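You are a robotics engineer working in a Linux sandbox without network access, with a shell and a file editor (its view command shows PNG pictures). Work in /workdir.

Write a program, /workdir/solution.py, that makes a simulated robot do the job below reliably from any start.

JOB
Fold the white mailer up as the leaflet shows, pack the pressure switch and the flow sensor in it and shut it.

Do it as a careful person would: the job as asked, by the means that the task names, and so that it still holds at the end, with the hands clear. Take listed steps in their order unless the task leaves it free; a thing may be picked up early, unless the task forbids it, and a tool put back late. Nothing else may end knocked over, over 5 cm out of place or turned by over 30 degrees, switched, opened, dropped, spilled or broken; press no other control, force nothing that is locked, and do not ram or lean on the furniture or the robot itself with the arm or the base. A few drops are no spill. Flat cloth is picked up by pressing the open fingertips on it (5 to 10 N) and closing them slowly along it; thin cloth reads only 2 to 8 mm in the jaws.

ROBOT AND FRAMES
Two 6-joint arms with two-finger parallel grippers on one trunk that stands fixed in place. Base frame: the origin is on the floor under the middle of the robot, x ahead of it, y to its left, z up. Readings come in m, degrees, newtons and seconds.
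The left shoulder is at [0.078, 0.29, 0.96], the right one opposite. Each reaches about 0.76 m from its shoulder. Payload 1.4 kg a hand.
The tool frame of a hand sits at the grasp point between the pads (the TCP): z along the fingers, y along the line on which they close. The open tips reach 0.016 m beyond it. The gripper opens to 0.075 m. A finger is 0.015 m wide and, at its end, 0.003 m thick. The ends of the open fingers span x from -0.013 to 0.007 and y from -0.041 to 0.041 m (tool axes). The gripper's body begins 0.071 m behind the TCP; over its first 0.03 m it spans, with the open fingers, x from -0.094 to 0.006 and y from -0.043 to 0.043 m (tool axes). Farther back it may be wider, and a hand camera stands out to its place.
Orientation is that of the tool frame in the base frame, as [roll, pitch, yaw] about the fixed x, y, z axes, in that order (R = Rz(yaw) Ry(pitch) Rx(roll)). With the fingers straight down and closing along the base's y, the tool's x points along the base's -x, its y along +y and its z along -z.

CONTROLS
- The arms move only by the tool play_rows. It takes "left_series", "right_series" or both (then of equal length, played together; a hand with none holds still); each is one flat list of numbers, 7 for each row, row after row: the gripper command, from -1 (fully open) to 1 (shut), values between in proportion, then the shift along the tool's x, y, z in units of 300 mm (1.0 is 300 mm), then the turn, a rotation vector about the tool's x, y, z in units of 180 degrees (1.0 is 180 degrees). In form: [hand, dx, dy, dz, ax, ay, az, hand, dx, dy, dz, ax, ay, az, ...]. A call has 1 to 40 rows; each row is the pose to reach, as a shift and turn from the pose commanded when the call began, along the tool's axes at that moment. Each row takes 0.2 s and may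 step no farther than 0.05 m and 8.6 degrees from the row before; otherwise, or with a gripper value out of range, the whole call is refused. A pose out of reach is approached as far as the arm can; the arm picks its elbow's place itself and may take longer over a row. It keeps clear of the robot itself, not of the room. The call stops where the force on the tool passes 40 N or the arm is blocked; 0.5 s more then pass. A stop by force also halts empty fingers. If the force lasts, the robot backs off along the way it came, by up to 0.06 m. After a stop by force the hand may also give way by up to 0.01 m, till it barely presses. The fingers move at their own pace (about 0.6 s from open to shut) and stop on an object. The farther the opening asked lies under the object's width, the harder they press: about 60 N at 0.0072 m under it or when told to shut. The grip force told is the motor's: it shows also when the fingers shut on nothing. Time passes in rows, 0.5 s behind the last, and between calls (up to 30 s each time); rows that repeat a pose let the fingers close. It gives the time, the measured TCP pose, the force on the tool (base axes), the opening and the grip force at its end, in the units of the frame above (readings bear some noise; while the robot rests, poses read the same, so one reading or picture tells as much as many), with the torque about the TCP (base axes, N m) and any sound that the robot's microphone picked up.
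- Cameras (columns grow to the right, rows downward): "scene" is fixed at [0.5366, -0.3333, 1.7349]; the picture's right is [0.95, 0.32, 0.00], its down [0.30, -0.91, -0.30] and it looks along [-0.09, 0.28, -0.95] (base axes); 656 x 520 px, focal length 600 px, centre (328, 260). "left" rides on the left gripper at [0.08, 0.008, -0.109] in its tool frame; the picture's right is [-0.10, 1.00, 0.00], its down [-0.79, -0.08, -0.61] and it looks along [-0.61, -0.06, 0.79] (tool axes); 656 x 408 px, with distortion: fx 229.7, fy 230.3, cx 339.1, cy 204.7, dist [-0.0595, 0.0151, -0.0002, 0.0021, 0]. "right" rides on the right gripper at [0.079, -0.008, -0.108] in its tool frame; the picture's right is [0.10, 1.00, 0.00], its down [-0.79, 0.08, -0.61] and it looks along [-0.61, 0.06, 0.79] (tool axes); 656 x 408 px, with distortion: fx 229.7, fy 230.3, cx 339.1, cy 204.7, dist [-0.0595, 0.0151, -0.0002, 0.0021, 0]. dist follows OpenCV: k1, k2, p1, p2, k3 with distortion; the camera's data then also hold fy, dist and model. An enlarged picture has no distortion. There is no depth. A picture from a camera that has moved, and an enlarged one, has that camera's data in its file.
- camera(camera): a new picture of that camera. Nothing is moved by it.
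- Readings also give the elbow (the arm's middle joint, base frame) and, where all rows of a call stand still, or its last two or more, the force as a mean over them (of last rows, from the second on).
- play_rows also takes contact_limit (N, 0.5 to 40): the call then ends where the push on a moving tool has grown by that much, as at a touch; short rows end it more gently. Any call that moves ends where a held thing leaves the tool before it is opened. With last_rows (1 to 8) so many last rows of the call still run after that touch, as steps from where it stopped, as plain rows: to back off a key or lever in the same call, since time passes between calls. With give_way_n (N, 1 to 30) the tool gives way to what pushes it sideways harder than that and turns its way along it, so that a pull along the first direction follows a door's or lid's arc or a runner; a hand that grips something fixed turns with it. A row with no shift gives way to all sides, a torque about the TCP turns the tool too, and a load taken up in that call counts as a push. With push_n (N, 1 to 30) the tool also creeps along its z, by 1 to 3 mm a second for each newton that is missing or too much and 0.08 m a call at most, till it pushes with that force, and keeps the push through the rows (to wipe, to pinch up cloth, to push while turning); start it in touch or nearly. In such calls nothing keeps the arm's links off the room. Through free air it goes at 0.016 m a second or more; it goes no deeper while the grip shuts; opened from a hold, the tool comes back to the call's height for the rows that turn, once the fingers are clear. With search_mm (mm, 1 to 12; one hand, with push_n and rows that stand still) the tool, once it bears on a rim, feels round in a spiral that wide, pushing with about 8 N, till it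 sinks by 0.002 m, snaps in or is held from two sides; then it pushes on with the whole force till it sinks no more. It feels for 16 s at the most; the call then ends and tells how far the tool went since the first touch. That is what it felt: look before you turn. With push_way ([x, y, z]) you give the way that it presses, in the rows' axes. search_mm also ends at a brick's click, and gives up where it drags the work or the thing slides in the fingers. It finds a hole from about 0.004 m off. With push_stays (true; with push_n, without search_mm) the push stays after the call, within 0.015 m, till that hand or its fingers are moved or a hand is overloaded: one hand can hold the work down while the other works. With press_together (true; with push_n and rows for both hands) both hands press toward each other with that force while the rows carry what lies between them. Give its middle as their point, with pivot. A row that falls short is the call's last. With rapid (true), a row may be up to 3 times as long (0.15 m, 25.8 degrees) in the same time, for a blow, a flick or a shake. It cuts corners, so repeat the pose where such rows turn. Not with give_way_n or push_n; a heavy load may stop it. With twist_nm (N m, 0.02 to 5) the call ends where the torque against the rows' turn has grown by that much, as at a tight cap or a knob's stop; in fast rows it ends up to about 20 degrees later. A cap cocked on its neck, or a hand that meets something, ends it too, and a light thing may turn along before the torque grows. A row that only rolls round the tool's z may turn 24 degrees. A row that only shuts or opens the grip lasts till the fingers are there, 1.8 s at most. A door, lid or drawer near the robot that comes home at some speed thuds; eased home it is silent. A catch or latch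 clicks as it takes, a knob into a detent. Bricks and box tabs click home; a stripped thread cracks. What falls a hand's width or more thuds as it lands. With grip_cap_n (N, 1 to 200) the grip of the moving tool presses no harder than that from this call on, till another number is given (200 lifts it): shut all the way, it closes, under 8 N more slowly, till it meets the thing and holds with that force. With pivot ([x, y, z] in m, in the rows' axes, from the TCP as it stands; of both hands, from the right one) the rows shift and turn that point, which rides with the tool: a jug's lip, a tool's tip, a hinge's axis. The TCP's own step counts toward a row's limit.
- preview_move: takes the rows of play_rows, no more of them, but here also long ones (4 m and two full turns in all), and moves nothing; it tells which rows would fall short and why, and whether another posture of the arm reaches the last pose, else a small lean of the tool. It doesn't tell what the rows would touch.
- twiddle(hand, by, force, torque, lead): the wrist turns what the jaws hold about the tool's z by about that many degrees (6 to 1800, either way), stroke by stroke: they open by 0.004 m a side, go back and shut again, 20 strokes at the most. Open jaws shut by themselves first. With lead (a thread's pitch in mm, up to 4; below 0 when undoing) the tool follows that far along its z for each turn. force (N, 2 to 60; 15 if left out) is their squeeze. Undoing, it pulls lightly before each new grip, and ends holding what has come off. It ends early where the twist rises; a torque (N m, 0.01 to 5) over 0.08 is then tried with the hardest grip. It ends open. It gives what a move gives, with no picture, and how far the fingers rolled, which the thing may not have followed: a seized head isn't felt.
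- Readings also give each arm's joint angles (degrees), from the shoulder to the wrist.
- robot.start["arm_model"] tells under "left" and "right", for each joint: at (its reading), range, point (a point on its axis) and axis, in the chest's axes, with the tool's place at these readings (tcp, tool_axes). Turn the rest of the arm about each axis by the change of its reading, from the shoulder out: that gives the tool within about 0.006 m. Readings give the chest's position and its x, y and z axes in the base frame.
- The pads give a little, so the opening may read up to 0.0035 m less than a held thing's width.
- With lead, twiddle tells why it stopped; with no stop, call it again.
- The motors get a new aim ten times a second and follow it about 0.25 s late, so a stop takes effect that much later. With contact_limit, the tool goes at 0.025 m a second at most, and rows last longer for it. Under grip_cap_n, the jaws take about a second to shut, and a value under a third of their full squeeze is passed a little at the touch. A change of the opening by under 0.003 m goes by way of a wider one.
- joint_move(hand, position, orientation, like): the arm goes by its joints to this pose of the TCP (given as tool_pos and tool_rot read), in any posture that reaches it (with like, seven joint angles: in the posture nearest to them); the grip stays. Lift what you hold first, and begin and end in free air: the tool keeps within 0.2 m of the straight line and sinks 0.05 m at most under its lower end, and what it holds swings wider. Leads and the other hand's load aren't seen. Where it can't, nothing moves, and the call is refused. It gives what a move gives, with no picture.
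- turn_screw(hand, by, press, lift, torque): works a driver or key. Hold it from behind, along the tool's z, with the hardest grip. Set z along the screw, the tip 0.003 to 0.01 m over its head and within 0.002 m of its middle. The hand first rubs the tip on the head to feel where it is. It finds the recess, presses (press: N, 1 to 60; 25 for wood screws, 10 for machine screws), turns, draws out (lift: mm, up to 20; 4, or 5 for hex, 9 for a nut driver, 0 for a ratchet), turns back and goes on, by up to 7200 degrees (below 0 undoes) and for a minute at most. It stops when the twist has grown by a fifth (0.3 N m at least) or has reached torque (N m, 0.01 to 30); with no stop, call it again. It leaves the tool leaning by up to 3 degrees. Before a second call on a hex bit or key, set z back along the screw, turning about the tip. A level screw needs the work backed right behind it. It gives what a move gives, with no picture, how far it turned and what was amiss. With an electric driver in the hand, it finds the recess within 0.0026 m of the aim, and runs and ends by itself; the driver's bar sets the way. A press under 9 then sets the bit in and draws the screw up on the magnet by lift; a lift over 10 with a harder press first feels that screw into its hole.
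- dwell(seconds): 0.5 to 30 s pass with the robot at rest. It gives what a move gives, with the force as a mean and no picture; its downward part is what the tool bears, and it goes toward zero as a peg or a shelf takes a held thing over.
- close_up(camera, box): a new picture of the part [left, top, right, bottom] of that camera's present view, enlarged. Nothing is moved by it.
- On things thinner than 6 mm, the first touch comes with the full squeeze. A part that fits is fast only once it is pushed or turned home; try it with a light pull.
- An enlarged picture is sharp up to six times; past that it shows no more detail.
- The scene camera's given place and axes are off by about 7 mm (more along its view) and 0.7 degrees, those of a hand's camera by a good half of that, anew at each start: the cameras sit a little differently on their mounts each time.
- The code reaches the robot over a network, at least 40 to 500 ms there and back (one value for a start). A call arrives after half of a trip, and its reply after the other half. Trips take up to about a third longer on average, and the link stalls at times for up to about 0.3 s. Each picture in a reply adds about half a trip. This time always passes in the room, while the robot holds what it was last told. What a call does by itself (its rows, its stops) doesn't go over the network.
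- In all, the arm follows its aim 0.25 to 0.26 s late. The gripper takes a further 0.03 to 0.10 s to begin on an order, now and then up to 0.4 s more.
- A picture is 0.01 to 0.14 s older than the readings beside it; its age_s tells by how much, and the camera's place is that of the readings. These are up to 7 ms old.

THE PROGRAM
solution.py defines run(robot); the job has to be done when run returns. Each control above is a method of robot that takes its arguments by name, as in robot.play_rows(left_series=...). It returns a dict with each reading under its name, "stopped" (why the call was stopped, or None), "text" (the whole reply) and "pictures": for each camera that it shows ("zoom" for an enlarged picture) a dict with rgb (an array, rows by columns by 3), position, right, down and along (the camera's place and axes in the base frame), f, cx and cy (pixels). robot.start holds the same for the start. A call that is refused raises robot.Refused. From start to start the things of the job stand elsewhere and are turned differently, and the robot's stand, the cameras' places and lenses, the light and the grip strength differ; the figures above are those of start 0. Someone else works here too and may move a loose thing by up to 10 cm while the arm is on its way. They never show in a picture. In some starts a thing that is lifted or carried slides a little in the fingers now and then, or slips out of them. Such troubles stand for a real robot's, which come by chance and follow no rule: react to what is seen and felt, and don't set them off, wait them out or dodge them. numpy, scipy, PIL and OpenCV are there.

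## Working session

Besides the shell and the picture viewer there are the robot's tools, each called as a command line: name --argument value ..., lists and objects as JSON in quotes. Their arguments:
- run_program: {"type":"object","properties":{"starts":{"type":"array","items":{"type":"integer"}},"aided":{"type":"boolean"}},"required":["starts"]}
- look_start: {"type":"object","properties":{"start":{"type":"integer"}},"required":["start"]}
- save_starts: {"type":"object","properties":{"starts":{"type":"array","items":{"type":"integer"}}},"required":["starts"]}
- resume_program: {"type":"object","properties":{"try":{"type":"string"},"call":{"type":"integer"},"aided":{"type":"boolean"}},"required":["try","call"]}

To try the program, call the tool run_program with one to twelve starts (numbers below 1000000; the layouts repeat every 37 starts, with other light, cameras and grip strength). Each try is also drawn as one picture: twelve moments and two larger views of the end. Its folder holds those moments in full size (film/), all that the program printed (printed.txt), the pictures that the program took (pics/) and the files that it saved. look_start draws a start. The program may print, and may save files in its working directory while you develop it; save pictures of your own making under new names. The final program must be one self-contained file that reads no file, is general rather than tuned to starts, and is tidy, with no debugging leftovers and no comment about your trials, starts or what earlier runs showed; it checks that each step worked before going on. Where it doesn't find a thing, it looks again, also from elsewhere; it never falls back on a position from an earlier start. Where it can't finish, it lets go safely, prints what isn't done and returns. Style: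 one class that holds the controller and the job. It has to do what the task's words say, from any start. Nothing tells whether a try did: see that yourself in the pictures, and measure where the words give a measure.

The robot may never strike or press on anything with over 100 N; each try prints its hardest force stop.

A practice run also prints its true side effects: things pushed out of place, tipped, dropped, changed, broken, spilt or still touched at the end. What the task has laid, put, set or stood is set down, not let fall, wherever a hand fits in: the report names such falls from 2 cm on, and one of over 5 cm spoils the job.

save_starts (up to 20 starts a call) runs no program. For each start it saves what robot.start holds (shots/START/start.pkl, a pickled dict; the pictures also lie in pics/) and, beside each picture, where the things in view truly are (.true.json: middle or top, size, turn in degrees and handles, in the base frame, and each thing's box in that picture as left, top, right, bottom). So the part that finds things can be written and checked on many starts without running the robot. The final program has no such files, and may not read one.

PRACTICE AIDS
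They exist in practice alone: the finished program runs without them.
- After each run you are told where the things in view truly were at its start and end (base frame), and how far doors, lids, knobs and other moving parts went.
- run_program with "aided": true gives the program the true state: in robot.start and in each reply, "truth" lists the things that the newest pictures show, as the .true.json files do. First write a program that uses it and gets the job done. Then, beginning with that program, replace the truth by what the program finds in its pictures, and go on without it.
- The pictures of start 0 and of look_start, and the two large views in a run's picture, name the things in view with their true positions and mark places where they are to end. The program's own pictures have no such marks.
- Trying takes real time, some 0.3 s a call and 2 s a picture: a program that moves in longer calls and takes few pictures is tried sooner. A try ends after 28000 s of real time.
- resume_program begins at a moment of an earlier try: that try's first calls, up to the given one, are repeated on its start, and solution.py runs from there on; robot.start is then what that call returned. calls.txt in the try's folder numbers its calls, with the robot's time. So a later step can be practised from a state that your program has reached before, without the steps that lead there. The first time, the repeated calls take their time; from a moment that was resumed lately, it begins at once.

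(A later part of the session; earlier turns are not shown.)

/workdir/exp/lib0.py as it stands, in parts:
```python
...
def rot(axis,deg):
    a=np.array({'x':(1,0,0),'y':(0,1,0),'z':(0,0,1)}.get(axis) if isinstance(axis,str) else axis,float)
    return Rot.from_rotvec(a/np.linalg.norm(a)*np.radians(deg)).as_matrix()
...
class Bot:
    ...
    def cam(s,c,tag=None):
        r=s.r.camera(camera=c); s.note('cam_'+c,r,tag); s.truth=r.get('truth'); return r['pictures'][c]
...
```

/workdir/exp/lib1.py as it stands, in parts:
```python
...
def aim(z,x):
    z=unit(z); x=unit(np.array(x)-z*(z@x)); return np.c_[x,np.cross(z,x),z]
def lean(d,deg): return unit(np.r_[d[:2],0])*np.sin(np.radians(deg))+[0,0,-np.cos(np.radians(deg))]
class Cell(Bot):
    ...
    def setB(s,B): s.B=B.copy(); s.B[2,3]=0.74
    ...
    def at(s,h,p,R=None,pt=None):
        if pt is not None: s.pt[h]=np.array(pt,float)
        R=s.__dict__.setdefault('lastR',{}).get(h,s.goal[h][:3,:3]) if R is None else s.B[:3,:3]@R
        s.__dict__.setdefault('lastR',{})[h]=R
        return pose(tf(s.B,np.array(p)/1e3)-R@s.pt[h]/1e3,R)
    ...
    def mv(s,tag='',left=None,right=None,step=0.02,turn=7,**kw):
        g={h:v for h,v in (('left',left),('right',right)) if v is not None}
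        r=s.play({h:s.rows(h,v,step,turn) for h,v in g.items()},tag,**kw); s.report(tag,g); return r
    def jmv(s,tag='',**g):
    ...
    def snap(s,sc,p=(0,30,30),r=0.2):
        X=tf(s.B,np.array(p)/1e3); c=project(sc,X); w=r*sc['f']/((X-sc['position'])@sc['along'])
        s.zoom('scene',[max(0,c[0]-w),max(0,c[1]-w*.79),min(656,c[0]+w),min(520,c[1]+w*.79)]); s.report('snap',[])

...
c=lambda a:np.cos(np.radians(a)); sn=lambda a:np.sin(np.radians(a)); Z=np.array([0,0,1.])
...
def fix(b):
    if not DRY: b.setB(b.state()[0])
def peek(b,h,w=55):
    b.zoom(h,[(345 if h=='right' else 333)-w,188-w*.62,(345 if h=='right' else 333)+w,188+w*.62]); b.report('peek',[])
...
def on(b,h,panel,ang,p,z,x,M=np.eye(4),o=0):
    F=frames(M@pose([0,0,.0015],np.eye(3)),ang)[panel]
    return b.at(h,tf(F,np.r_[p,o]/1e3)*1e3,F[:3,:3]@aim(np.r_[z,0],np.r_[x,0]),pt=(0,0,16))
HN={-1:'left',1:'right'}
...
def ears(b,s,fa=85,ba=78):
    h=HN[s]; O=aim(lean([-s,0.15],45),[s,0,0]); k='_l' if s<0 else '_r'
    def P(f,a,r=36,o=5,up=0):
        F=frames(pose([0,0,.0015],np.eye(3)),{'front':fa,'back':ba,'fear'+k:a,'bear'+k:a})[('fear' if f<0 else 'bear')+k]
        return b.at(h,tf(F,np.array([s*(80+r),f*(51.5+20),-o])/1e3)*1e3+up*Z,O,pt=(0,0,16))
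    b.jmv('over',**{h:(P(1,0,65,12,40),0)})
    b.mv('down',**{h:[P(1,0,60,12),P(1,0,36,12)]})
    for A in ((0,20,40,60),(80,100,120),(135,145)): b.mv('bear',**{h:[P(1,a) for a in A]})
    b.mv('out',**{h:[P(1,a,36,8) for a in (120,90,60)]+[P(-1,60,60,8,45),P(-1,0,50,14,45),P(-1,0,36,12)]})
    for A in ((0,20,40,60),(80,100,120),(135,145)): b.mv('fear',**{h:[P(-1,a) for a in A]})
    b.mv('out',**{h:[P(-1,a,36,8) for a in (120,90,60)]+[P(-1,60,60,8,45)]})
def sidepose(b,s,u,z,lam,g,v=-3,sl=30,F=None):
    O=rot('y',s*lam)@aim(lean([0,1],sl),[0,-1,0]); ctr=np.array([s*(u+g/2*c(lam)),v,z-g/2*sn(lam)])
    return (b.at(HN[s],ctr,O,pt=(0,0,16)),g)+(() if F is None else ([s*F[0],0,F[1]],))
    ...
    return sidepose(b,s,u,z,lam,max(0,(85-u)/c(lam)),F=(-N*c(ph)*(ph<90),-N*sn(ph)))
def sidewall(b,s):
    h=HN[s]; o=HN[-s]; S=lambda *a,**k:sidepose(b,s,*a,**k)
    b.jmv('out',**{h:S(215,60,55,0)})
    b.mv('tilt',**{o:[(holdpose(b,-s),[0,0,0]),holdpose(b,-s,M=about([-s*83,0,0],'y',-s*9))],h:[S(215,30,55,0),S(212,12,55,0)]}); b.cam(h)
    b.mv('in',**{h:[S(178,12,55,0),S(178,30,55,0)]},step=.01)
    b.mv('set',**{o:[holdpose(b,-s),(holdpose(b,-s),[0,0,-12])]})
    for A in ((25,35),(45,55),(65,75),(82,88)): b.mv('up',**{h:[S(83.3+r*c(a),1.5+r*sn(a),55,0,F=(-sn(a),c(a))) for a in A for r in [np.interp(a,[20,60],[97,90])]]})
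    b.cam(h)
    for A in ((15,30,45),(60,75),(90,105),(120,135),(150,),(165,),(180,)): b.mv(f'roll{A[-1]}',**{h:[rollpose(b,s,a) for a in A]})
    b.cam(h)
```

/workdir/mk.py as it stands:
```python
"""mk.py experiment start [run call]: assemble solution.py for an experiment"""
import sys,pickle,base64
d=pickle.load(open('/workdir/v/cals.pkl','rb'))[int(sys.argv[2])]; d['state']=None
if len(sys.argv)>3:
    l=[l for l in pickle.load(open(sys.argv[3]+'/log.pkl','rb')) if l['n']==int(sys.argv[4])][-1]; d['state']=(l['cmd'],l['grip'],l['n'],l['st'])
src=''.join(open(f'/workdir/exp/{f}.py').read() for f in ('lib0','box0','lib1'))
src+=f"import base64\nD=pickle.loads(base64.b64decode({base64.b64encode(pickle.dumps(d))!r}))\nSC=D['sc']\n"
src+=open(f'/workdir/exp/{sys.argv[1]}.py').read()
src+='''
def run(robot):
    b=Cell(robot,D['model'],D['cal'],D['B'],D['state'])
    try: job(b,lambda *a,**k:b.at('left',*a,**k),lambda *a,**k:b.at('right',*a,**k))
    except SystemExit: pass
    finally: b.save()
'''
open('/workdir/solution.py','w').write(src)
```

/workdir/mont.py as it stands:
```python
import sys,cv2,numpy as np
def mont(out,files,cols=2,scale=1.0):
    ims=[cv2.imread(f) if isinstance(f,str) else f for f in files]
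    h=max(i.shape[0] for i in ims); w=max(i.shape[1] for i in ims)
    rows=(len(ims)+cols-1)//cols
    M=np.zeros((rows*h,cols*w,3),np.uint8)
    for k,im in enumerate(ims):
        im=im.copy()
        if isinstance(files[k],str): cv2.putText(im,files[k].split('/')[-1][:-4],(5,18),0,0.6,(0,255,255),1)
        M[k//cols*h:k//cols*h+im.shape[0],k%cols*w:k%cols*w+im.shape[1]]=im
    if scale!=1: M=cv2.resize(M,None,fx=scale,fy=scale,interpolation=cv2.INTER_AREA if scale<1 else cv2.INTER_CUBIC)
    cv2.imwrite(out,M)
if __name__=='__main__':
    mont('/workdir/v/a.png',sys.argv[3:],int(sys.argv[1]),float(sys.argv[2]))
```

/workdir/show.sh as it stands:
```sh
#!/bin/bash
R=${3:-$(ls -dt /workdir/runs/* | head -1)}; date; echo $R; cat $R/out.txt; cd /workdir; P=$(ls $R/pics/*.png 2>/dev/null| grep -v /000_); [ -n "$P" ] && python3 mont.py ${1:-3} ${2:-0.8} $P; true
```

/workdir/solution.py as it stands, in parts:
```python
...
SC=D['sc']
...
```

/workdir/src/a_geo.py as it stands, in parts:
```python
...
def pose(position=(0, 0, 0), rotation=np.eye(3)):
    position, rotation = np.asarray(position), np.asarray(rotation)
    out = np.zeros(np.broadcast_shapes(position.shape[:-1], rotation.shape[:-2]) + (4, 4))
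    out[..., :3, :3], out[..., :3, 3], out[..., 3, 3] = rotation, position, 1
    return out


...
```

View /workdir/v/a.png

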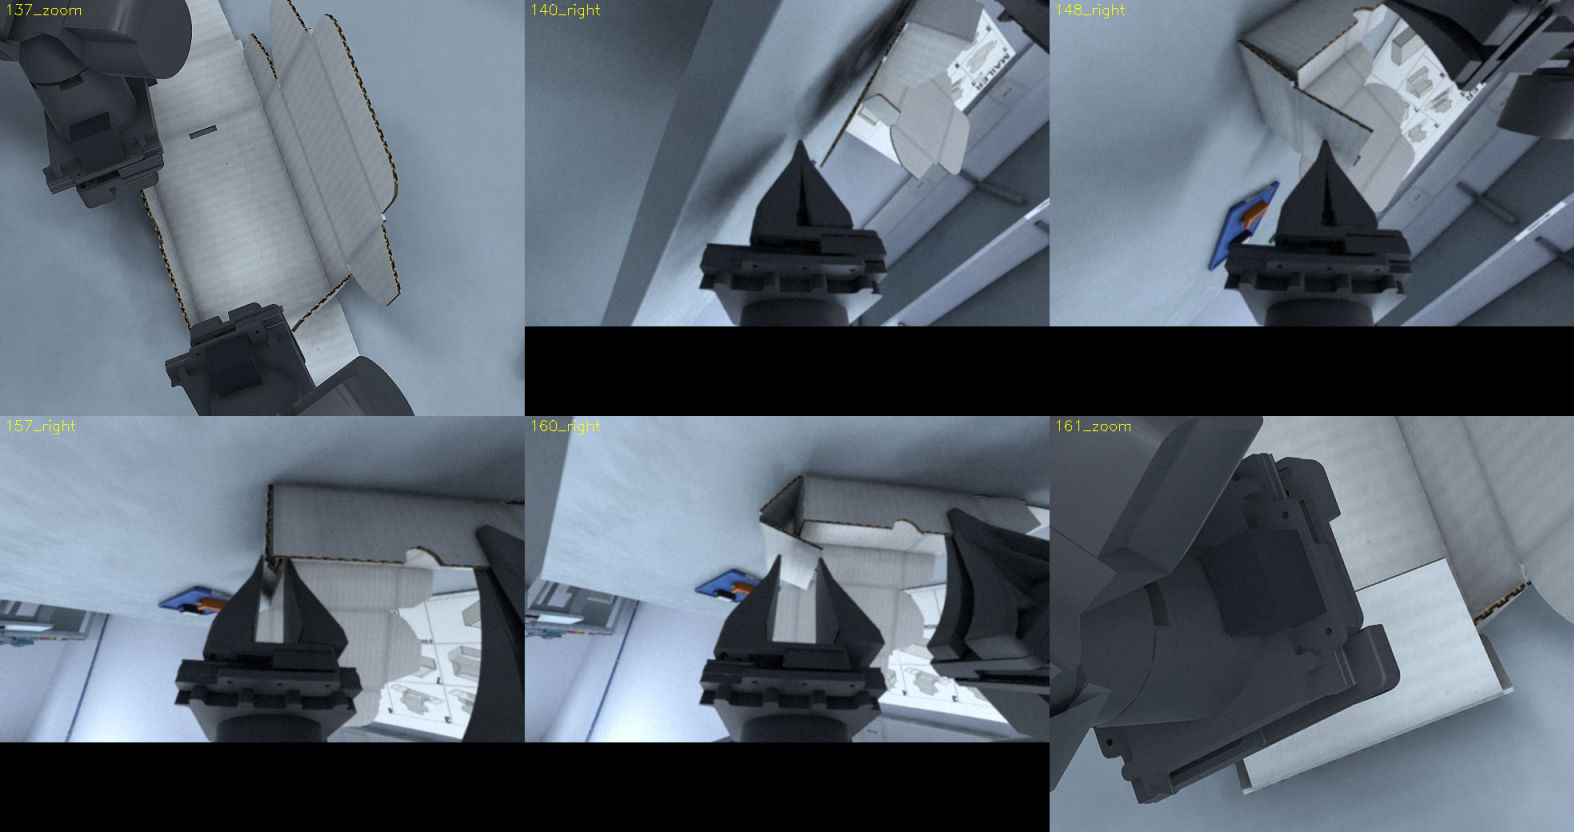

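```bash
cd /workdir && cat >> exp/lib1.py <<'E'
def lidpose(b,s,d=0,a=88,M=np.eye(4),t=35): return on(b,HN[s],'lid',{'back':a},(s*(56+d*c(t)),160+d*sn(t)),(-s*c(t),-sn(t)),(0,-1),M)
def overfold(b,h,U,top=165,a0=65):
    O=aim(lean([0,1],40),[0,-1,0])
    P=lambda a,r=44,o=5:b.at(h,np.array([U,-51.5-r*c(a)-o*sn(a),1.5+r*sn(a)-o*c(a)]),O,pt=(0,0,16))
    b.jmv('over',**{h:(P(a0,70,20),0)})
    b.mv('to',**{h:[P(a0,44,12)]})
    for A in ((a0,85,105),(120,135),(145,),(155,),(top,)): b.mv('over',**{h:[(P(a),3*np.array([0,sn(a),c(a)])) for a in A]})
    b.cam(h)
    b.mv('back',**{h:[(P(a),[0,0,0]) for a in (140,120,100,80)]+[P(75,70,15)]})
E
cat > exp/e16.py <<'E'
def job(b,L,R):
    fix(b)
    b.jmv('over',left=(lidpose(b,-1,85,77),40))
    b.mv('pinch',left=[lidpose(b,-1,0,77)]+[(lidpose(b,-1,0,77),0)]*3)
    b.setB(pose([.42,.04,.74],rot('z',-86)))
    b.mv('carry',left=[lidpose(b,-1,0,80),(lidpose(b,-1),[0,0,-10])]); b.snap(SC); fix(b)
    overfold(b,'right',22); b.snap(SC)
E
python3 mk.py e16 14 runs/039_start14 88 && python3 dry.py 14
```

```text
93 over {'rbeam': (-17, 'cam')}
94 to {'rbeam': (-7, 'cam')}
95 over {'rbeam': (15, 'cam')}
101 back {'rbeam': (-1, 'cam')}
time 19 calls 13
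```

```bash
cd /workdir && sed -i 's/O=aim(lean(\[0,1\],40),\[0,-1,0\])$/O=aim(lean([-1,1],35),[1,-1,0])/' exp/lib1.py && python3 mk.py e16 14 runs/039_start14 88 && python3 dry.py 14
```

```text
time 19 calls 13
```

resume_program --try "039_start14" --call 88 --aided true

```text
start 14: the program ran to its end; ended at 154 s after 14 calls; force stops 0; side effects: mailer lid is still touched; mailer left dust is still touched; picture: runs/043_start14/film.png
truly, at the start (base frame, m): white mailer middle [0.365, 0.002, 0.741], turned -73.0 degrees; pressure switch middle [0.685, -0.111, 0.754], turned -123.0 degrees; white mailer inside top [0.369, 0.003, 0.743], turned -73.0 degrees; flow sensor middle [0.755, -0.166, 0.754], turned -133.0 degrees; white mailer left front ear middle [0.26, 0.076, 0.741], turned to -0.0 degrees (shut 90.0, open 0.0); white mailer left outer wall middle [0.332, 0.108, 0.741], turned to -0.0 degrees (shut 90.0, open 0.0); white mailer left wall top middle [0.323, 0.137, 0.741], turned to -0.0 degrees (shut 90.0, open 0.0); white mailer left inner wall middle [0.314, 0.166, 0.741], turned to -0.0 degrees (shut 90.0, open 0.0); white mailer front wall middle [0.29, -0.022, 0.741], turned to 0.0 degrees (shut 90.0, open 0.0); white mailer left back ear middle [0.408, 0.123, 0.741], turned to 0.0 degrees (shut 90.0, open 0.0); white mailer back wall middle [0.441, 0.025, 0.741], turned to -0.0 degrees (shut 90.0, open 0.0); white mailer right front ear middle [0.322, -0.119, 0.741], turned to -0.0 degrees (shut 90.0, open 0.0); white mailer left lid wing middle [0.487, 0.136, 0.741], turned to 0.0 degrees (shut 90.0, open 0.0); white mailer right outer wall middle [0.398, -0.104, 0.741], turned to -0.0 degrees (shut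 90.0, open 0.0); white mailer lid middle [0.514, 0.048, 0.741], turned to -0.0 degrees (shut 90.0, open 0.0); white mailer right back ear middle [0.47, -0.073, 0.741], turned to 0.0 degrees (shut 90.0, open 0.0)
truly, at the end (base frame, m): white mailer middle [0.423, 0.039, 0.742], turned -85.0 degrees; pressure switch middle [0.686, -0.112, 0.754], turned -123.0 degrees; white mailer inside top [0.427, 0.039, 0.743], turned -85.0 degrees; flow sensor middle [0.757, -0.167, 0.754], turned -133.0 degrees; white mailer left lid wing middle [0.471, 0.135, 0.847], turned to -0.0 degrees (shut 90.0, open 0.0); white mailer front wall middle [0.369, 0.034, 0.769], turned to 84.9 degrees (shut 90.0, open 0.0); white mailer lid middle [0.478, 0.043, 0.846], turned to 1.2 degrees (shut 90.0, open 0.0); white mailer tuck flap middle [0.48, 0.043, 0.92], turned to -0.0 degrees (shut 90.0, open 0.0); white mailer left back ear middle [0.467, 0.145, 0.768], turned to 0.5 degrees (shut 90.0, open 0.0); white mailer right front ear middle [0.376, -0.068, 0.767], turned to -5.0 degrees (shut 90.0, open 0.0); white mailer back wall middle [0.476, 0.043, 0.769], turned to 87.5 degrees (shut 90.0, open 0.0); white mailer left outer wall middle [0.414, 0.149, 0.742], turned to 0.4 degrees (shut 90.0, open 0.0); white mailer right outer wall middle [0.432, -0.072, 0.742], turned to 0.3 degrees (shut 90.0, open 0.0); white mailer left front ear middle [0.36, 0.136, 0.767], turned to -5.0 degrees (shut 90.0, open 0.0); white mailer left wall top middle [0.412, 0.18, 0.742], turned to 1.3 degrees (shut 90.0, open 0.0); white mailer left inner wall middle [0.41, 0.21, 0.743], turned to -0.0 degrees (shut 90.0, open 0.0)
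truly, parts that move: white mailer left front ear turns from 90 (shut) to 0 (open) degrees: -0 at the start, -17 to -0 on the way, -5 at the end; white mailer left outer wall turns from 90 (shut) to 0 (open) degrees: -0 at the start, -0 to 1.3 on the way, 0.4 at the end; white mailer left wall top turns from 90 (shut) to 0 (open) degrees: -0 at the start, -0 to 2.1 on the way, 1.3 at the end; white mailer left inner wall turns from 90 (shut) to 0 (open) degrees: -0 at the start, -0 to -0 on the way, -0 at the end; white mailer front wall turns from 90 (shut) to 0 (open) degrees: 0 at the start, 0 to 145.9 on the way, 84.9 at the end; white mailer left back ear turns from 90 (shut) to 0 (open) degrees: 0 at the start, -0.3 to 0.5 on the way, 0.5 at the end; white mailer back wall turns from 90 (shut) to 0 (open) degrees: -0 at the start, -0 to 136.3 on the way, 87.5 at the end; white mailer right front ear turns from 90 (shut) to 0 (open) degrees: -0 at the start, -17 to -0 on the way, -5 at the end
```

```bash
cd /workdir && ./show.sh 3 0.8
```

```text
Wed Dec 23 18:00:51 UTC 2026
/workdir/runs/043_start14
89 over: L c[-126 87 155] t[-126.5 87.9 153.5] F[-0.4 -0.4 0.5] o40 box[0 0 1] -42 0 |
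90 pinch: L c[-56 76 107] t[-57.4 74.7 107.1] F[3.1 -0.6 -2.5] o2 box[1 1 2] -42 0 |
91 carry: L c[-56 55 110] t[-56.6 55.6 108.1] F[-1.3 -0.1 -8.7] o2 box[3 -1 2] -86 1 | back=86 lid=2
92 snap: |
93 over: R c[22 -99 56] t[22.9 -100. 57.4] F[-2.6 2.2 -5.3] o0 box[0 0 2] -86 1 |
94 to: R c[22 -81 36] t[24.2 -82.5 36.4] F[-2.8 2. -5.2] o0 |
95 over: R c[22 -45 45] t[21.9 -40.3 48.1] F[-1. 2.2 -3.2] o0 box[0 0 4] -86 2 | back=88 front=108
96 over: R c[22 -24 36] t[22.6 -23.7 36.2] F[-0.4 1.6 -2.6] o0 box[1 1 2] -86 1 | back=86 front=132
97 over: R c[22 -18 31] t[23.1 -19.9 31.4] F[-1.8 2.8 -6.5] o0 box[1 1 2] -86 0 | front=138 wing_l=0
98 over: R c[22 -14 25] t[23.5 -17.8 27.7] F[-5.9 7.6 -16.4] o0 box[0 1 1] -85 0 | fear_l=-9 fear_r=-9 front=142
99 over: R c[22 -10 18] t[22. -13.9 24.4] F[-8.8 10.6 -24.2] o0 box[-2 4 1] -85 0 | back=88 fear_l=-16 fear_r=-16 front=146
101 back: R c[22 -84 65] t[22.2 -84.1 65. ] F[0.3 -0.4 0.5] o0 box[-2 4 2] -85 0 | fear_l=-5 fear_r=-5 front=85
102 snap: |
```

View /workdir/v/a.png

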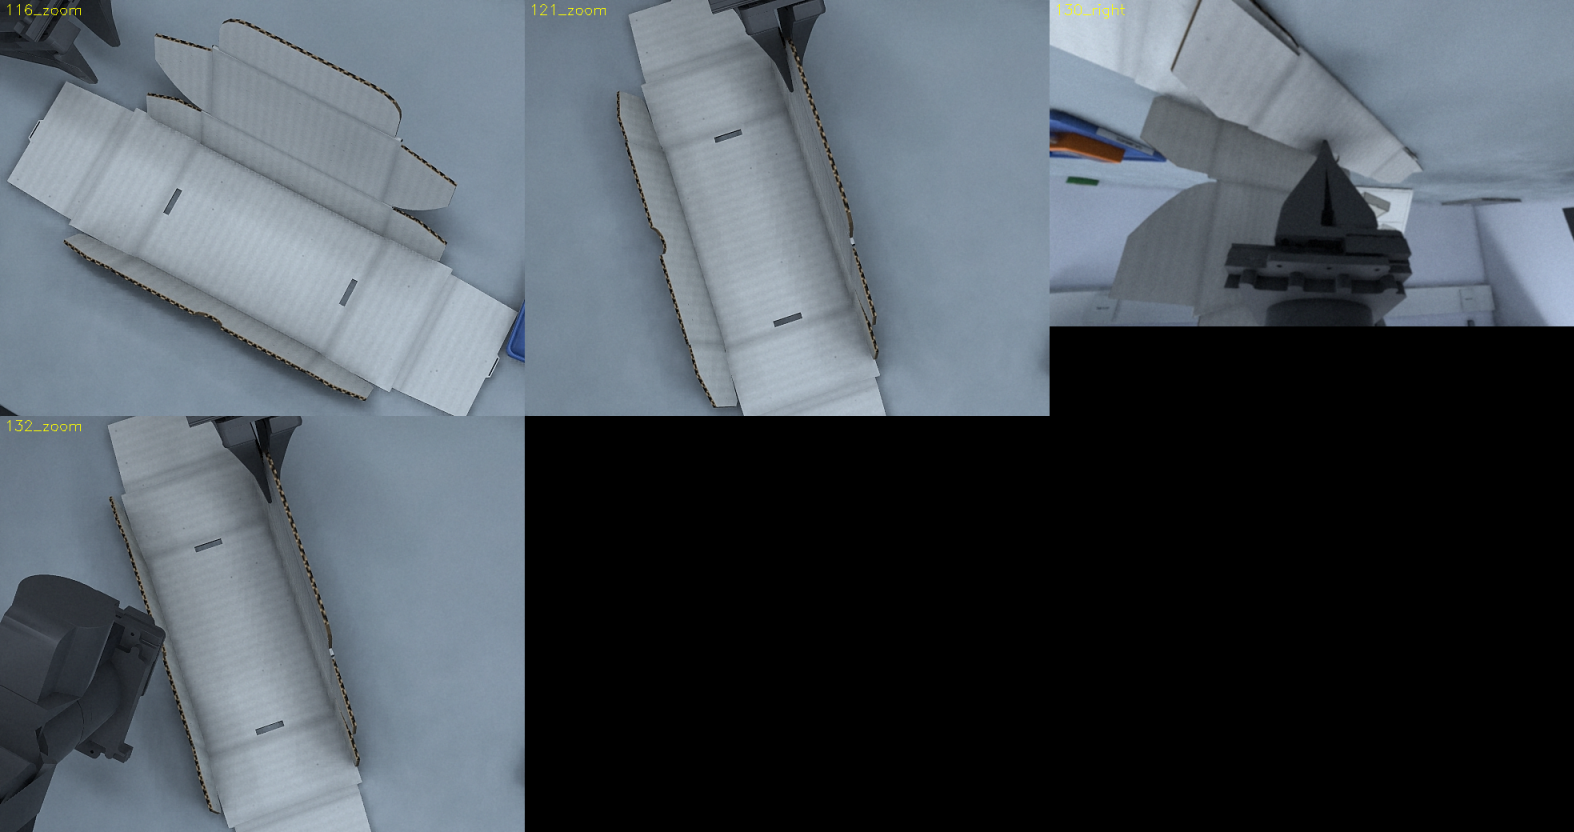

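```bash
cd /workdir && python3 - <<'E'
s=open('exp/lib1.py').read()
s=s.replace("def sidewall(b,s):","def sidewall(b,s,holdpose=holdpose):")
s=s.replace("b.jmv('over',**{h:(P(1,0,65,12,40),0)})","b.jmv('over',**{h:(P(1,0,75,18,40),0)})").replace("[P(1,0,60,12),P(1,0,36,12)]","[P(1,0,70,18),P(1,0,38,18)]")
s=s.replace("for A in ((0,20,40,60),(80,100,120),(135,145)): b.mv('bear'","for A in ((0,20,40,60),(80,100,120),(135,150,160)): b.mv('bear'").replace("for A in ((0,20,40,60),(80,100,120),(135,145)): b.mv('fear'","for A in ((0,20,40,60),(80,100,120),(135,145,155)): b.mv('fear'")
open('exp/lib1.py','w').write(s)
E
cat > exp/e17.py <<'E'
def job(b,L,R):
    fix(b); ears(b,1,85,88); fix(b); sidewall(b,1,lidpose)
    b.mv('shut',right=[sidepose(b,1,80,23,0,0)]*3,grip_cap_n=25)
    b.mv('open',right=[sidepose(b,1,65,23,0,30)]*3+[sidepose(b,1,65,80,0,30,v=-30)],grip_cap_n=200); b.cam('right'); b.snap(SC,(60,0,30),.1)
E
python3 mk.py e17 14 runs/043_start14 102 && python3 dry.py 14
```

```text
time 44 calls 28
```

resume_program --try "043_start14" --call 102 --aided true

```text
start 14: the program ran to its end; ended at 196 s after 32 calls; force stops 0; side effects: mailer lid is still touched; mailer left dust is still touched; picture: runs/044_start14/film.png
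truly, at the start (base frame, m): white mailer middle [0.365, 0.002, 0.741], turned -73.0 degrees; pressure switch middle [0.685, -0.111, 0.754], turned -123.0 degrees; white mailer inside top [0.369, 0.003, 0.743], turned -73.0 degrees; flow sensor middle [0.755, -0.166, 0.754], turned -133.0 degrees; white mailer left front ear middle [0.26, 0.076, 0.741], turned to -0.0 degrees (shut 90.0, open 0.0); white mailer left outer wall middle [0.332, 0.108, 0.741], turned to -0.0 degrees (shut 90.0, open 0.0); white mailer left wall top middle [0.323, 0.137, 0.741], turned to -0.0 degrees (shut 90.0, open 0.0); white mailer left inner wall middle [0.314, 0.166, 0.741], turned to -0.0 degrees (shut 90.0, open 0.0); white mailer front wall middle [0.29, -0.022, 0.741], turned to 0.0 degrees (shut 90.0, open 0.0); white mailer left back ear middle [0.408, 0.123, 0.741], turned to 0.0 degrees (shut 90.0, open 0.0); white mailer back wall middle [0.441, 0.025, 0.741], turned to -0.0 degrees (shut 90.0, open 0.0); white mailer right front ear middle [0.322, -0.119, 0.741], turned to -0.0 degrees (shut 90.0, open 0.0); white mailer left lid wing middle [0.487, 0.136, 0.741], turned to 0.0 degrees (shut 90.0, open 0.0); white mailer right outer wall middle [0.398, -0.104, 0.741], turned to -0.0 degrees (shut 90.0, open 0.0); white mailer lid middle [0.514, 0.048, 0.741], turned to -0.0 degrees (shut 90.0, open 0.0); white mailer right back ear middle [0.47, -0.073, 0.741], turned to 0.0 degrees (shut 90.0, open 0.0)
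truly, at the end (base frame, m): white mailer middle [0.417, 0.039, 0.742], turned -85.0 degrees; pressure switch middle [0.686, -0.112, 0.754], turned -123.0 degrees; white mailer inside top [0.421, 0.039, 0.743], turned -85.0 degrees; flow sensor middle [0.757, -0.167, 0.754], turned -133.0 degrees; white mailer left lid wing middle [0.471, 0.136, 0.846], turned to -0.3 degrees (shut 90.0, open 0.0); white mailer right front ear middle [0.386, -0.057, 0.771], turned to 56.4 degrees (shut 90.0, open 0.0); white mailer lid middle [0.48, 0.045, 0.846], turned to 8.6 degrees (shut 90.0, open 0.0); white mailer right lid wing middle [0.467, -0.029, 0.847], turned to 88.6 degrees (shut 90.0, open 0.0); white mailer tuck flap middle [0.482, 0.045, 0.919], turned to -0.0 degrees (shut 90.0, open 0.0); white mailer left back ear middle [0.463, 0.146, 0.767], turned to 0.5 degrees (shut 90.0, open 0.0); white mailer right outer wall middle [0.428, -0.072, 0.742], turned to 0.6 degrees (shut 90.0, open 0.0); white mailer front wall middle [0.359, 0.033, 0.768], turned to 76.0 degrees (shut 90.0, open 0.0); white mailer right back ear middle [0.483, -0.058, 0.767], turned to 0.2 degrees (shut 90.0, open 0.0); white mailer right wall top middle [0.43, -0.102, 0.744], turned to 39.4 degrees (shut 90.0, open 0.0); white mailer right inner wall middle [0.433, -0.125, 0.764], turned to -0.4 degrees (shut 90.0, open 0.0); white mailer back wall middle [0.473, 0.044, 0.769], turned to 79.6 degrees (shut 90.0, open 0.0)
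truly, parts that move: white mailer left front ear turns from 90 (shut) to 0 (open) degrees: -0 at the start, -17 to -0 on the way, -4.9 at the end; white mailer left outer wall turns from 90 (shut) to 0 (open) degrees: -0 at the start, -0 to 3 on the way, 1.3 at the end; white mailer left wall top turns from 90 (shut) to 0 (open) degrees: -0 at the start, -0 to 5.5 on the way, 5.5 at the end; white mailer left inner wall turns from 90 (shut) to 0 (open) degrees: -0 at the start, -0 to -0 on the way, -0 at the end; white mailer front wall turns from 90 (shut) to 0 (open) degrees: 0 at the start, 0 to 145.9 on the way, 76 at the end; white mailer left back ear turns from 90 (shut) to 0 (open) degrees: 0 at the start, -0.3 to 0.7 on the way, 0.5 at the end; white mailer back wall turns from 90 (shut) to 0 (open) degrees: -0 at the start, -0 to 136.3 on the way, 79.6 at the end; white mailer right front ear turns from 90 (shut) to 0 (open) degrees: -0 at the start, -17 to 145.2 on the way, 56.4 at the end
```

```bash
cd /workdir && ./show.sh 3 0.8
```

```text
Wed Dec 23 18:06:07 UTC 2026
/workdir/runs/044_start14
103 over: R c[155 70 61] t[156.3 70.3 60.4] F[-0.4 -0.9 0.1] o0 box[0 0 2] -85 0 | wing_r=-1
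104 down: R c[118 70 21] t[128. 73.2 22.3] F[-7.4 2.5 -9. ] o0 box[-3 0 2] -85 0 | back=86 wing_r=-5
105 bear: R c[102 24 22] t[103.4 26.1 23.2] F[-0.9 -0.2 -1.2] o0 box[-4 0 1] -85 0 | back=84 bear_r=1 lid=5 wing_r=67
106 bear: R c[66 19 23] t[68.2 18.8 23.5] F[-2.1 0.8 -3.7] o0 box[-3 0 1] -85 0 | wing_r=116
107 bear: R c[48 35 22] t[48.9 31.9 22.6] F[-1.8 1.3 -3.6] o0 box[-3 0 2] -85 0 | wing_r=166
108 out: R c[116 -65 20] t[116.1 -65.3 21.1] F[-1.5 0.8 -2.9] o0 box[-3 0 1] -85 0 |
109 fear: R c[102 -25 24] t[104.8 -29.6 21.9] F[-1.7 1.5 -1.8] o0 box[-3 0 2] -85 1 | fear_r=47 front=91 wing_r=85
110 fear: R c[66 -20 24] t[70. -20.7 23.7] F[-3.7 1.1 -4. ] o0 box[-3 0 1] -85 0 | fear_r=110 front=82
111 fear: R c[49 -34 23] t[51.2 -32.7 21.3] F[1.4 -1. 2.6] o0 | fear_r=145 front=77
112 out: R c[117 -5 71] t[118.4 -6.8 67.9] F[1.4 -0.4 2.8] o0 | fear_r=73
113 out: R c[215 -3 60] t[216.2 -2.7 58.8] F[-1.3 1.2 0.6] o0 box[0 0 1] -85 0 |
114 tilt: L c[-74 55 113] t[-73. 56.8 117.3] F[3.4 -0.2 -3. ] o2 R c[212 -3 12] t[212.1 -3.8 12.2] F[-2.2 2. -0.6] o0 box[1 0 20] -84 9 | lid=3 outer_l=3 top_l=6
116 in: R c[178 -3 30] t[178.9 -3.9 28.6] F[-1.6 0.9 -0.6] o0 | bear_l=1
117 set: L c[-56 55 110] t[-56.5 53.3 107.3] F[-1.8 0.2 -10.1] o2 box[3 -5 11] -85 10 | back=93 inner_r=13 outer_r=3 top_r=16
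118 up: R c[161 -3 56] t[165. -2.4 51.6] F[-5. 1.2 -0. ] o0 box[3 -5 15] -86 14 | back=97 bear_r=-0 lid=4 top_r=41
119 up: R c[135 -3 76] t[138.1 -3.4 73.2] F[-4.4 1.5 -0.6] o0 box[2 -7 7] -86 5 | back=89 inner_r=11 outer_l=2 top_r=82
120 up: R c[107 -3 88] t[105.8 -6.1 87.3] F[-0.8 0.7 -0.5] o0 box[2 -7 2] -85 1 | back=83 inner_r=-0 outer_r=1 top_r=40
121 up: R c[86 -3 91] t[86.2 -6.4 90.9] F[-3.9 2.1 -2. ] o0 box[2 -7 2] -85 0 |
123 roll45: R c[73 -3 69] t[72. -7.2 66.3] F[-1. 0.8 -1.5] o39 |
124 roll75: R c[67 -3 57] t[68.8 -8.1 51.2] F[2.5 -1.5 1.5] o44 box[2 -6 2] -85 0 | back=82 lid=6 wing_r=93
125 roll105: R c[66 -3 45] t[70.3 -7.5 40.6] F[-1.1 1.1 -2.6] o41 | fear_r=74 wing_r=107
126 roll135: R c[69 -3 34] t[70.7 -2. 34.2] F[0.1 -0. -2.3] o32 | fear_r=73 front=76 lid=6 wing_r=144
127 roll150: R c[72 -3 29] t[70. 2.2 33.2] F[-0.2 -0.3 -4.4] o26 | back=81 lid=8 wing_r=152
128 roll165: R c[76 -3 26] t[71.2 5.3 31.1] F[0.5 -0.9 -3.4] o18 | lid=8 wing_r=162
129 roll180: R c[80 -3 24] t[79.8 -2.9 24.1] F[0.2 0.5 -0.9] o9 box[2 -6 2] -84 0 | back=80 wing_r=148
131 shut: R c[80 -3 23] t[80.4 -4. 22.7] F[-0.2 0.7 -0.4] o0 | wing_r=139
132 open: R c[80 -30 80] t[80. -29.7 78.3] F[0.7 -1.7 3.9] o30 box[2 -6 2] -85 0 | fear_r=56 wing_r=89
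134 snap: |
```

View /workdir/v/a.png

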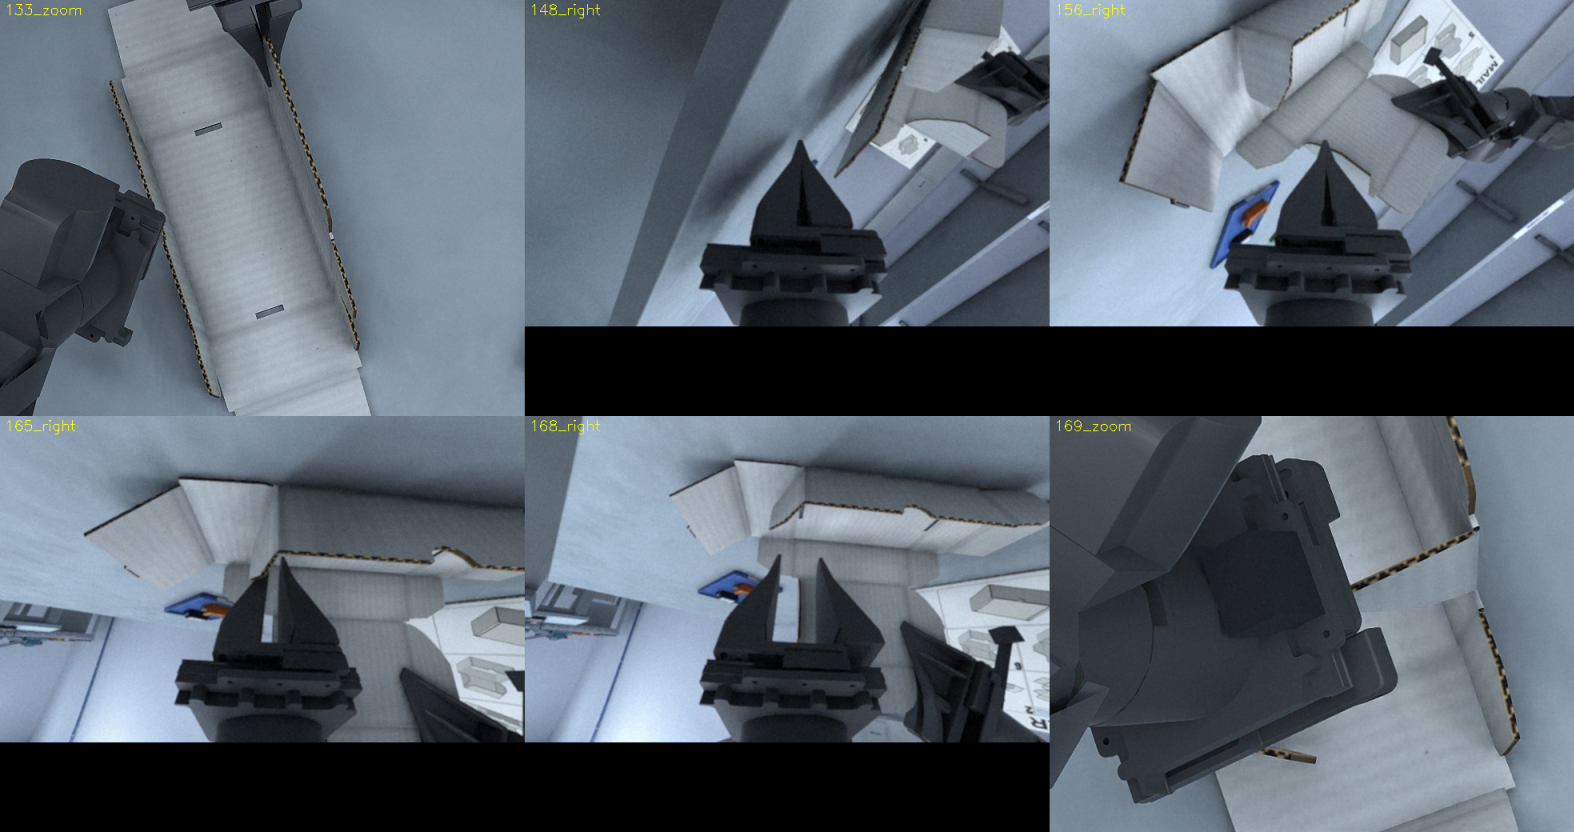

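```bash
cd /workdir && cat > exp/e18.py <<'E'
def job(b,L,R):
    s=1
    def P(u,z,lam,F): return sidepose(b,s,u,z,lam,max(0,(85.5-u)/c(lam)),F=(0,-F))
    b.mv('near',right=[P(52,70,38,1),P(62,66,40,1),P(70,62,40,3)]); peek(b,'right',70)
    for F in (8,15,22,30): b.mv(f'press{F}',right=[P(70,59,40,F)]*2)
    peek(b,'right',70); b.cam('left')
E
python3 mk.py e18 14 runs/042_start14 117 && python3 dry.py 14
```

```text
time 7 calls 7
```

resume_program --try "042_start14" --call 117 --aided true

```text
start 14: the program ran to its end; ended at 184 s after 8 calls; force stops 0; side effects: mailer front is still touched; mailer right side is still touched; mailer right inner is still touched; picture: runs/045_start14/film.png
truly, at the start (base frame, m): white mailer middle [0.365, 0.002, 0.741], turned -73.0 degrees; pressure switch middle [0.685, -0.111, 0.754], turned -123.0 degrees; white mailer inside top [0.369, 0.003, 0.743], turned -73.0 degrees; flow sensor middle [0.755, -0.166, 0.754], turned -133.0 degrees; white mailer left front ear middle [0.26, 0.076, 0.741], turned to -0.0 degrees (shut 90.0, open 0.0); white mailer left outer wall middle [0.332, 0.108, 0.741], turned to -0.0 degrees (shut 90.0, open 0.0); white mailer left wall top middle [0.323, 0.137, 0.741], turned to -0.0 degrees (shut 90.0, open 0.0); white mailer left inner wall middle [0.314, 0.166, 0.741], turned to -0.0 degrees (shut 90.0, open 0.0); white mailer front wall middle [0.29, -0.022, 0.741], turned to 0.0 degrees (shut 90.0, open 0.0); white mailer left back ear middle [0.408, 0.123, 0.741], turned to 0.0 degrees (shut 90.0, open 0.0); white mailer back wall middle [0.441, 0.025, 0.741], turned to -0.0 degrees (shut 90.0, open 0.0); white mailer right front ear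 middle [0.322, -0.119, 0.741], turned to -0.0 degrees (shut 90.0, open 0.0); white mailer left lid wing middle [0.487, 0.136, 0.741], turned to 0.0 degrees (shut 90.0, open 0.0); white mailer right outer wall middle [0.398, -0.104, 0.741], turned to -0.0 degrees (shut 90.0, open 0.0); white mailer lid middle [0.514, 0.048, 0.741], turned to -0.0 degrees (shut 90.0, open 0.0); white mailer right back ear middle [0.47, -0.073, 0.741], turned to 0.0 degrees (shut 90.0, open 0.0)
truly, at the end (base frame, m): white mailer middle [0.425, 0.044, 0.741], turned -83.0 degrees; pressure switch middle [0.686, -0.112, 0.754], turned -123.0 degrees; white mailer inside top [0.429, 0.045, 0.743], turned -83.0 degrees; flow sensor middle [0.757, -0.167, 0.754], turned -133.0 degrees; white mailer right wall top middle [0.435, -0.038, 0.798], turned to 58.1 degrees (shut 90.0, open 0.0); white mailer right outer wall middle [0.435, -0.039, 0.769], turned to 87.6 degrees (shut 90.0, open 0.0); white mailer right front ear middle [0.403, -0.039, 0.77], turned to 89.0 degrees (shut 90.0, open 0.0); white mailer right inner wall middle [0.432, -0.017, 0.781], turned to 81.9 degrees (shut 90.0, open 0.0); white mailer left front ear middle [0.358, 0.139, 0.767], turned to -3.9 degrees (shut 90.0, open 0.0); white mailer front wall middle [0.371, 0.038, 0.769], turned to 84.6 degrees (shut 90.0, open 0.0); white mailer right back ear middle [0.475, -0.031, 0.774], turned to 88.3 degrees (shut 90.0, open 0.0); white mailer left outer wall middle [0.412, 0.155, 0.742], turned to 0.8 degrees (shut 90.0, open 0.0); white mailer left wall top middle [0.408, 0.185, 0.742], turned to 1.3 degrees (shut 90.0, open 0.0); white mailer right lid wing middle [0.528, -0.036, 0.839], turned to 0.1 degrees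 (shut 90.0, open 0.0); white mailer back wall middle [0.487, 0.052, 0.767], turned to 66.9 degrees (shut 90.0, open 0.0); white mailer left back ear middle [0.474, 0.153, 0.766], turned to 0.5 degrees (shut 90.0, open 0.0)
truly, parts that move: white mailer left front ear turns from 90 (shut) to 0 (open) degrees: -0 at the start, -3.9 to -0 on the way, -3.9 at the end; white mailer left outer wall turns from 90 (shut) to 0 (open) degrees: -0 at the start, -0 to 2.7 on the way, 0.8 at the end; white mailer left wall top turns from 90 (shut) to 0 (open) degrees: -0 at the start, -0 to 3.2 on the way, 1.3 at the end; white mailer left inner wall turns from 90 (shut) to 0 (open) degrees: -0 at the start, -0 to 0.1 on the way, 0.1 at the end; white mailer front wall turns from 90 (shut) to 0 (open) degrees: 0 at the start, 0 to 84.8 on the way, 84.6 at the end; white mailer left back ear turns from 90 (shut) to 0 (open) degrees: 0 at the start, 0 to 0.5 on the way, 0.5 at the end; white mailer back wall turns from 90 (shut) to 0 (open) degrees: -0 at the start, -0 to 74.1 on the way, 66.9 at the end; white mailer right front ear turns from 90 (shut) to 0 (open) degrees: -0 at the start, -0 to 110.6 on the way, 89 at the end
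```

```bash
cd /workdir && ./show.sh 3 0.8
```

```text
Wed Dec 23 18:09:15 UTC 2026
/workdir/runs/045_start14
118 near: R c[78 -3 55] t[78.4 0.5 57.3] F[-0.8 -0.9 -4. ] o20 box[-1 2 1] -83 0 | fear_r=89 inner_r=16 outer_r=90 top_r=63
119 peek: |
120 press8: R c[78 -3 52] t[78.6 -0.5 53.9] F[-1.7 0.2 -10. ] o20 | bear_r=97 inner_r=22 top_r=66
121 press15: R c[78 -3 52] t[79.3 -2.4 49.8] F[3.5 -2.9 -11.2] o21 | inner_r=29 top_r=70
122 press22: R c[78 -3 52] t[80.6 -5.7 46.1] F[5. -3.6 -15.6] o21 | inner_r=31
123 press30: R c[78 -3 52] t[83.5 -11.5 37.7] F[10.9 -7.9 -14.5] o22 | bear_r=88 inner_r=81 outer_r=88 top_r=59
124 peek: |
```

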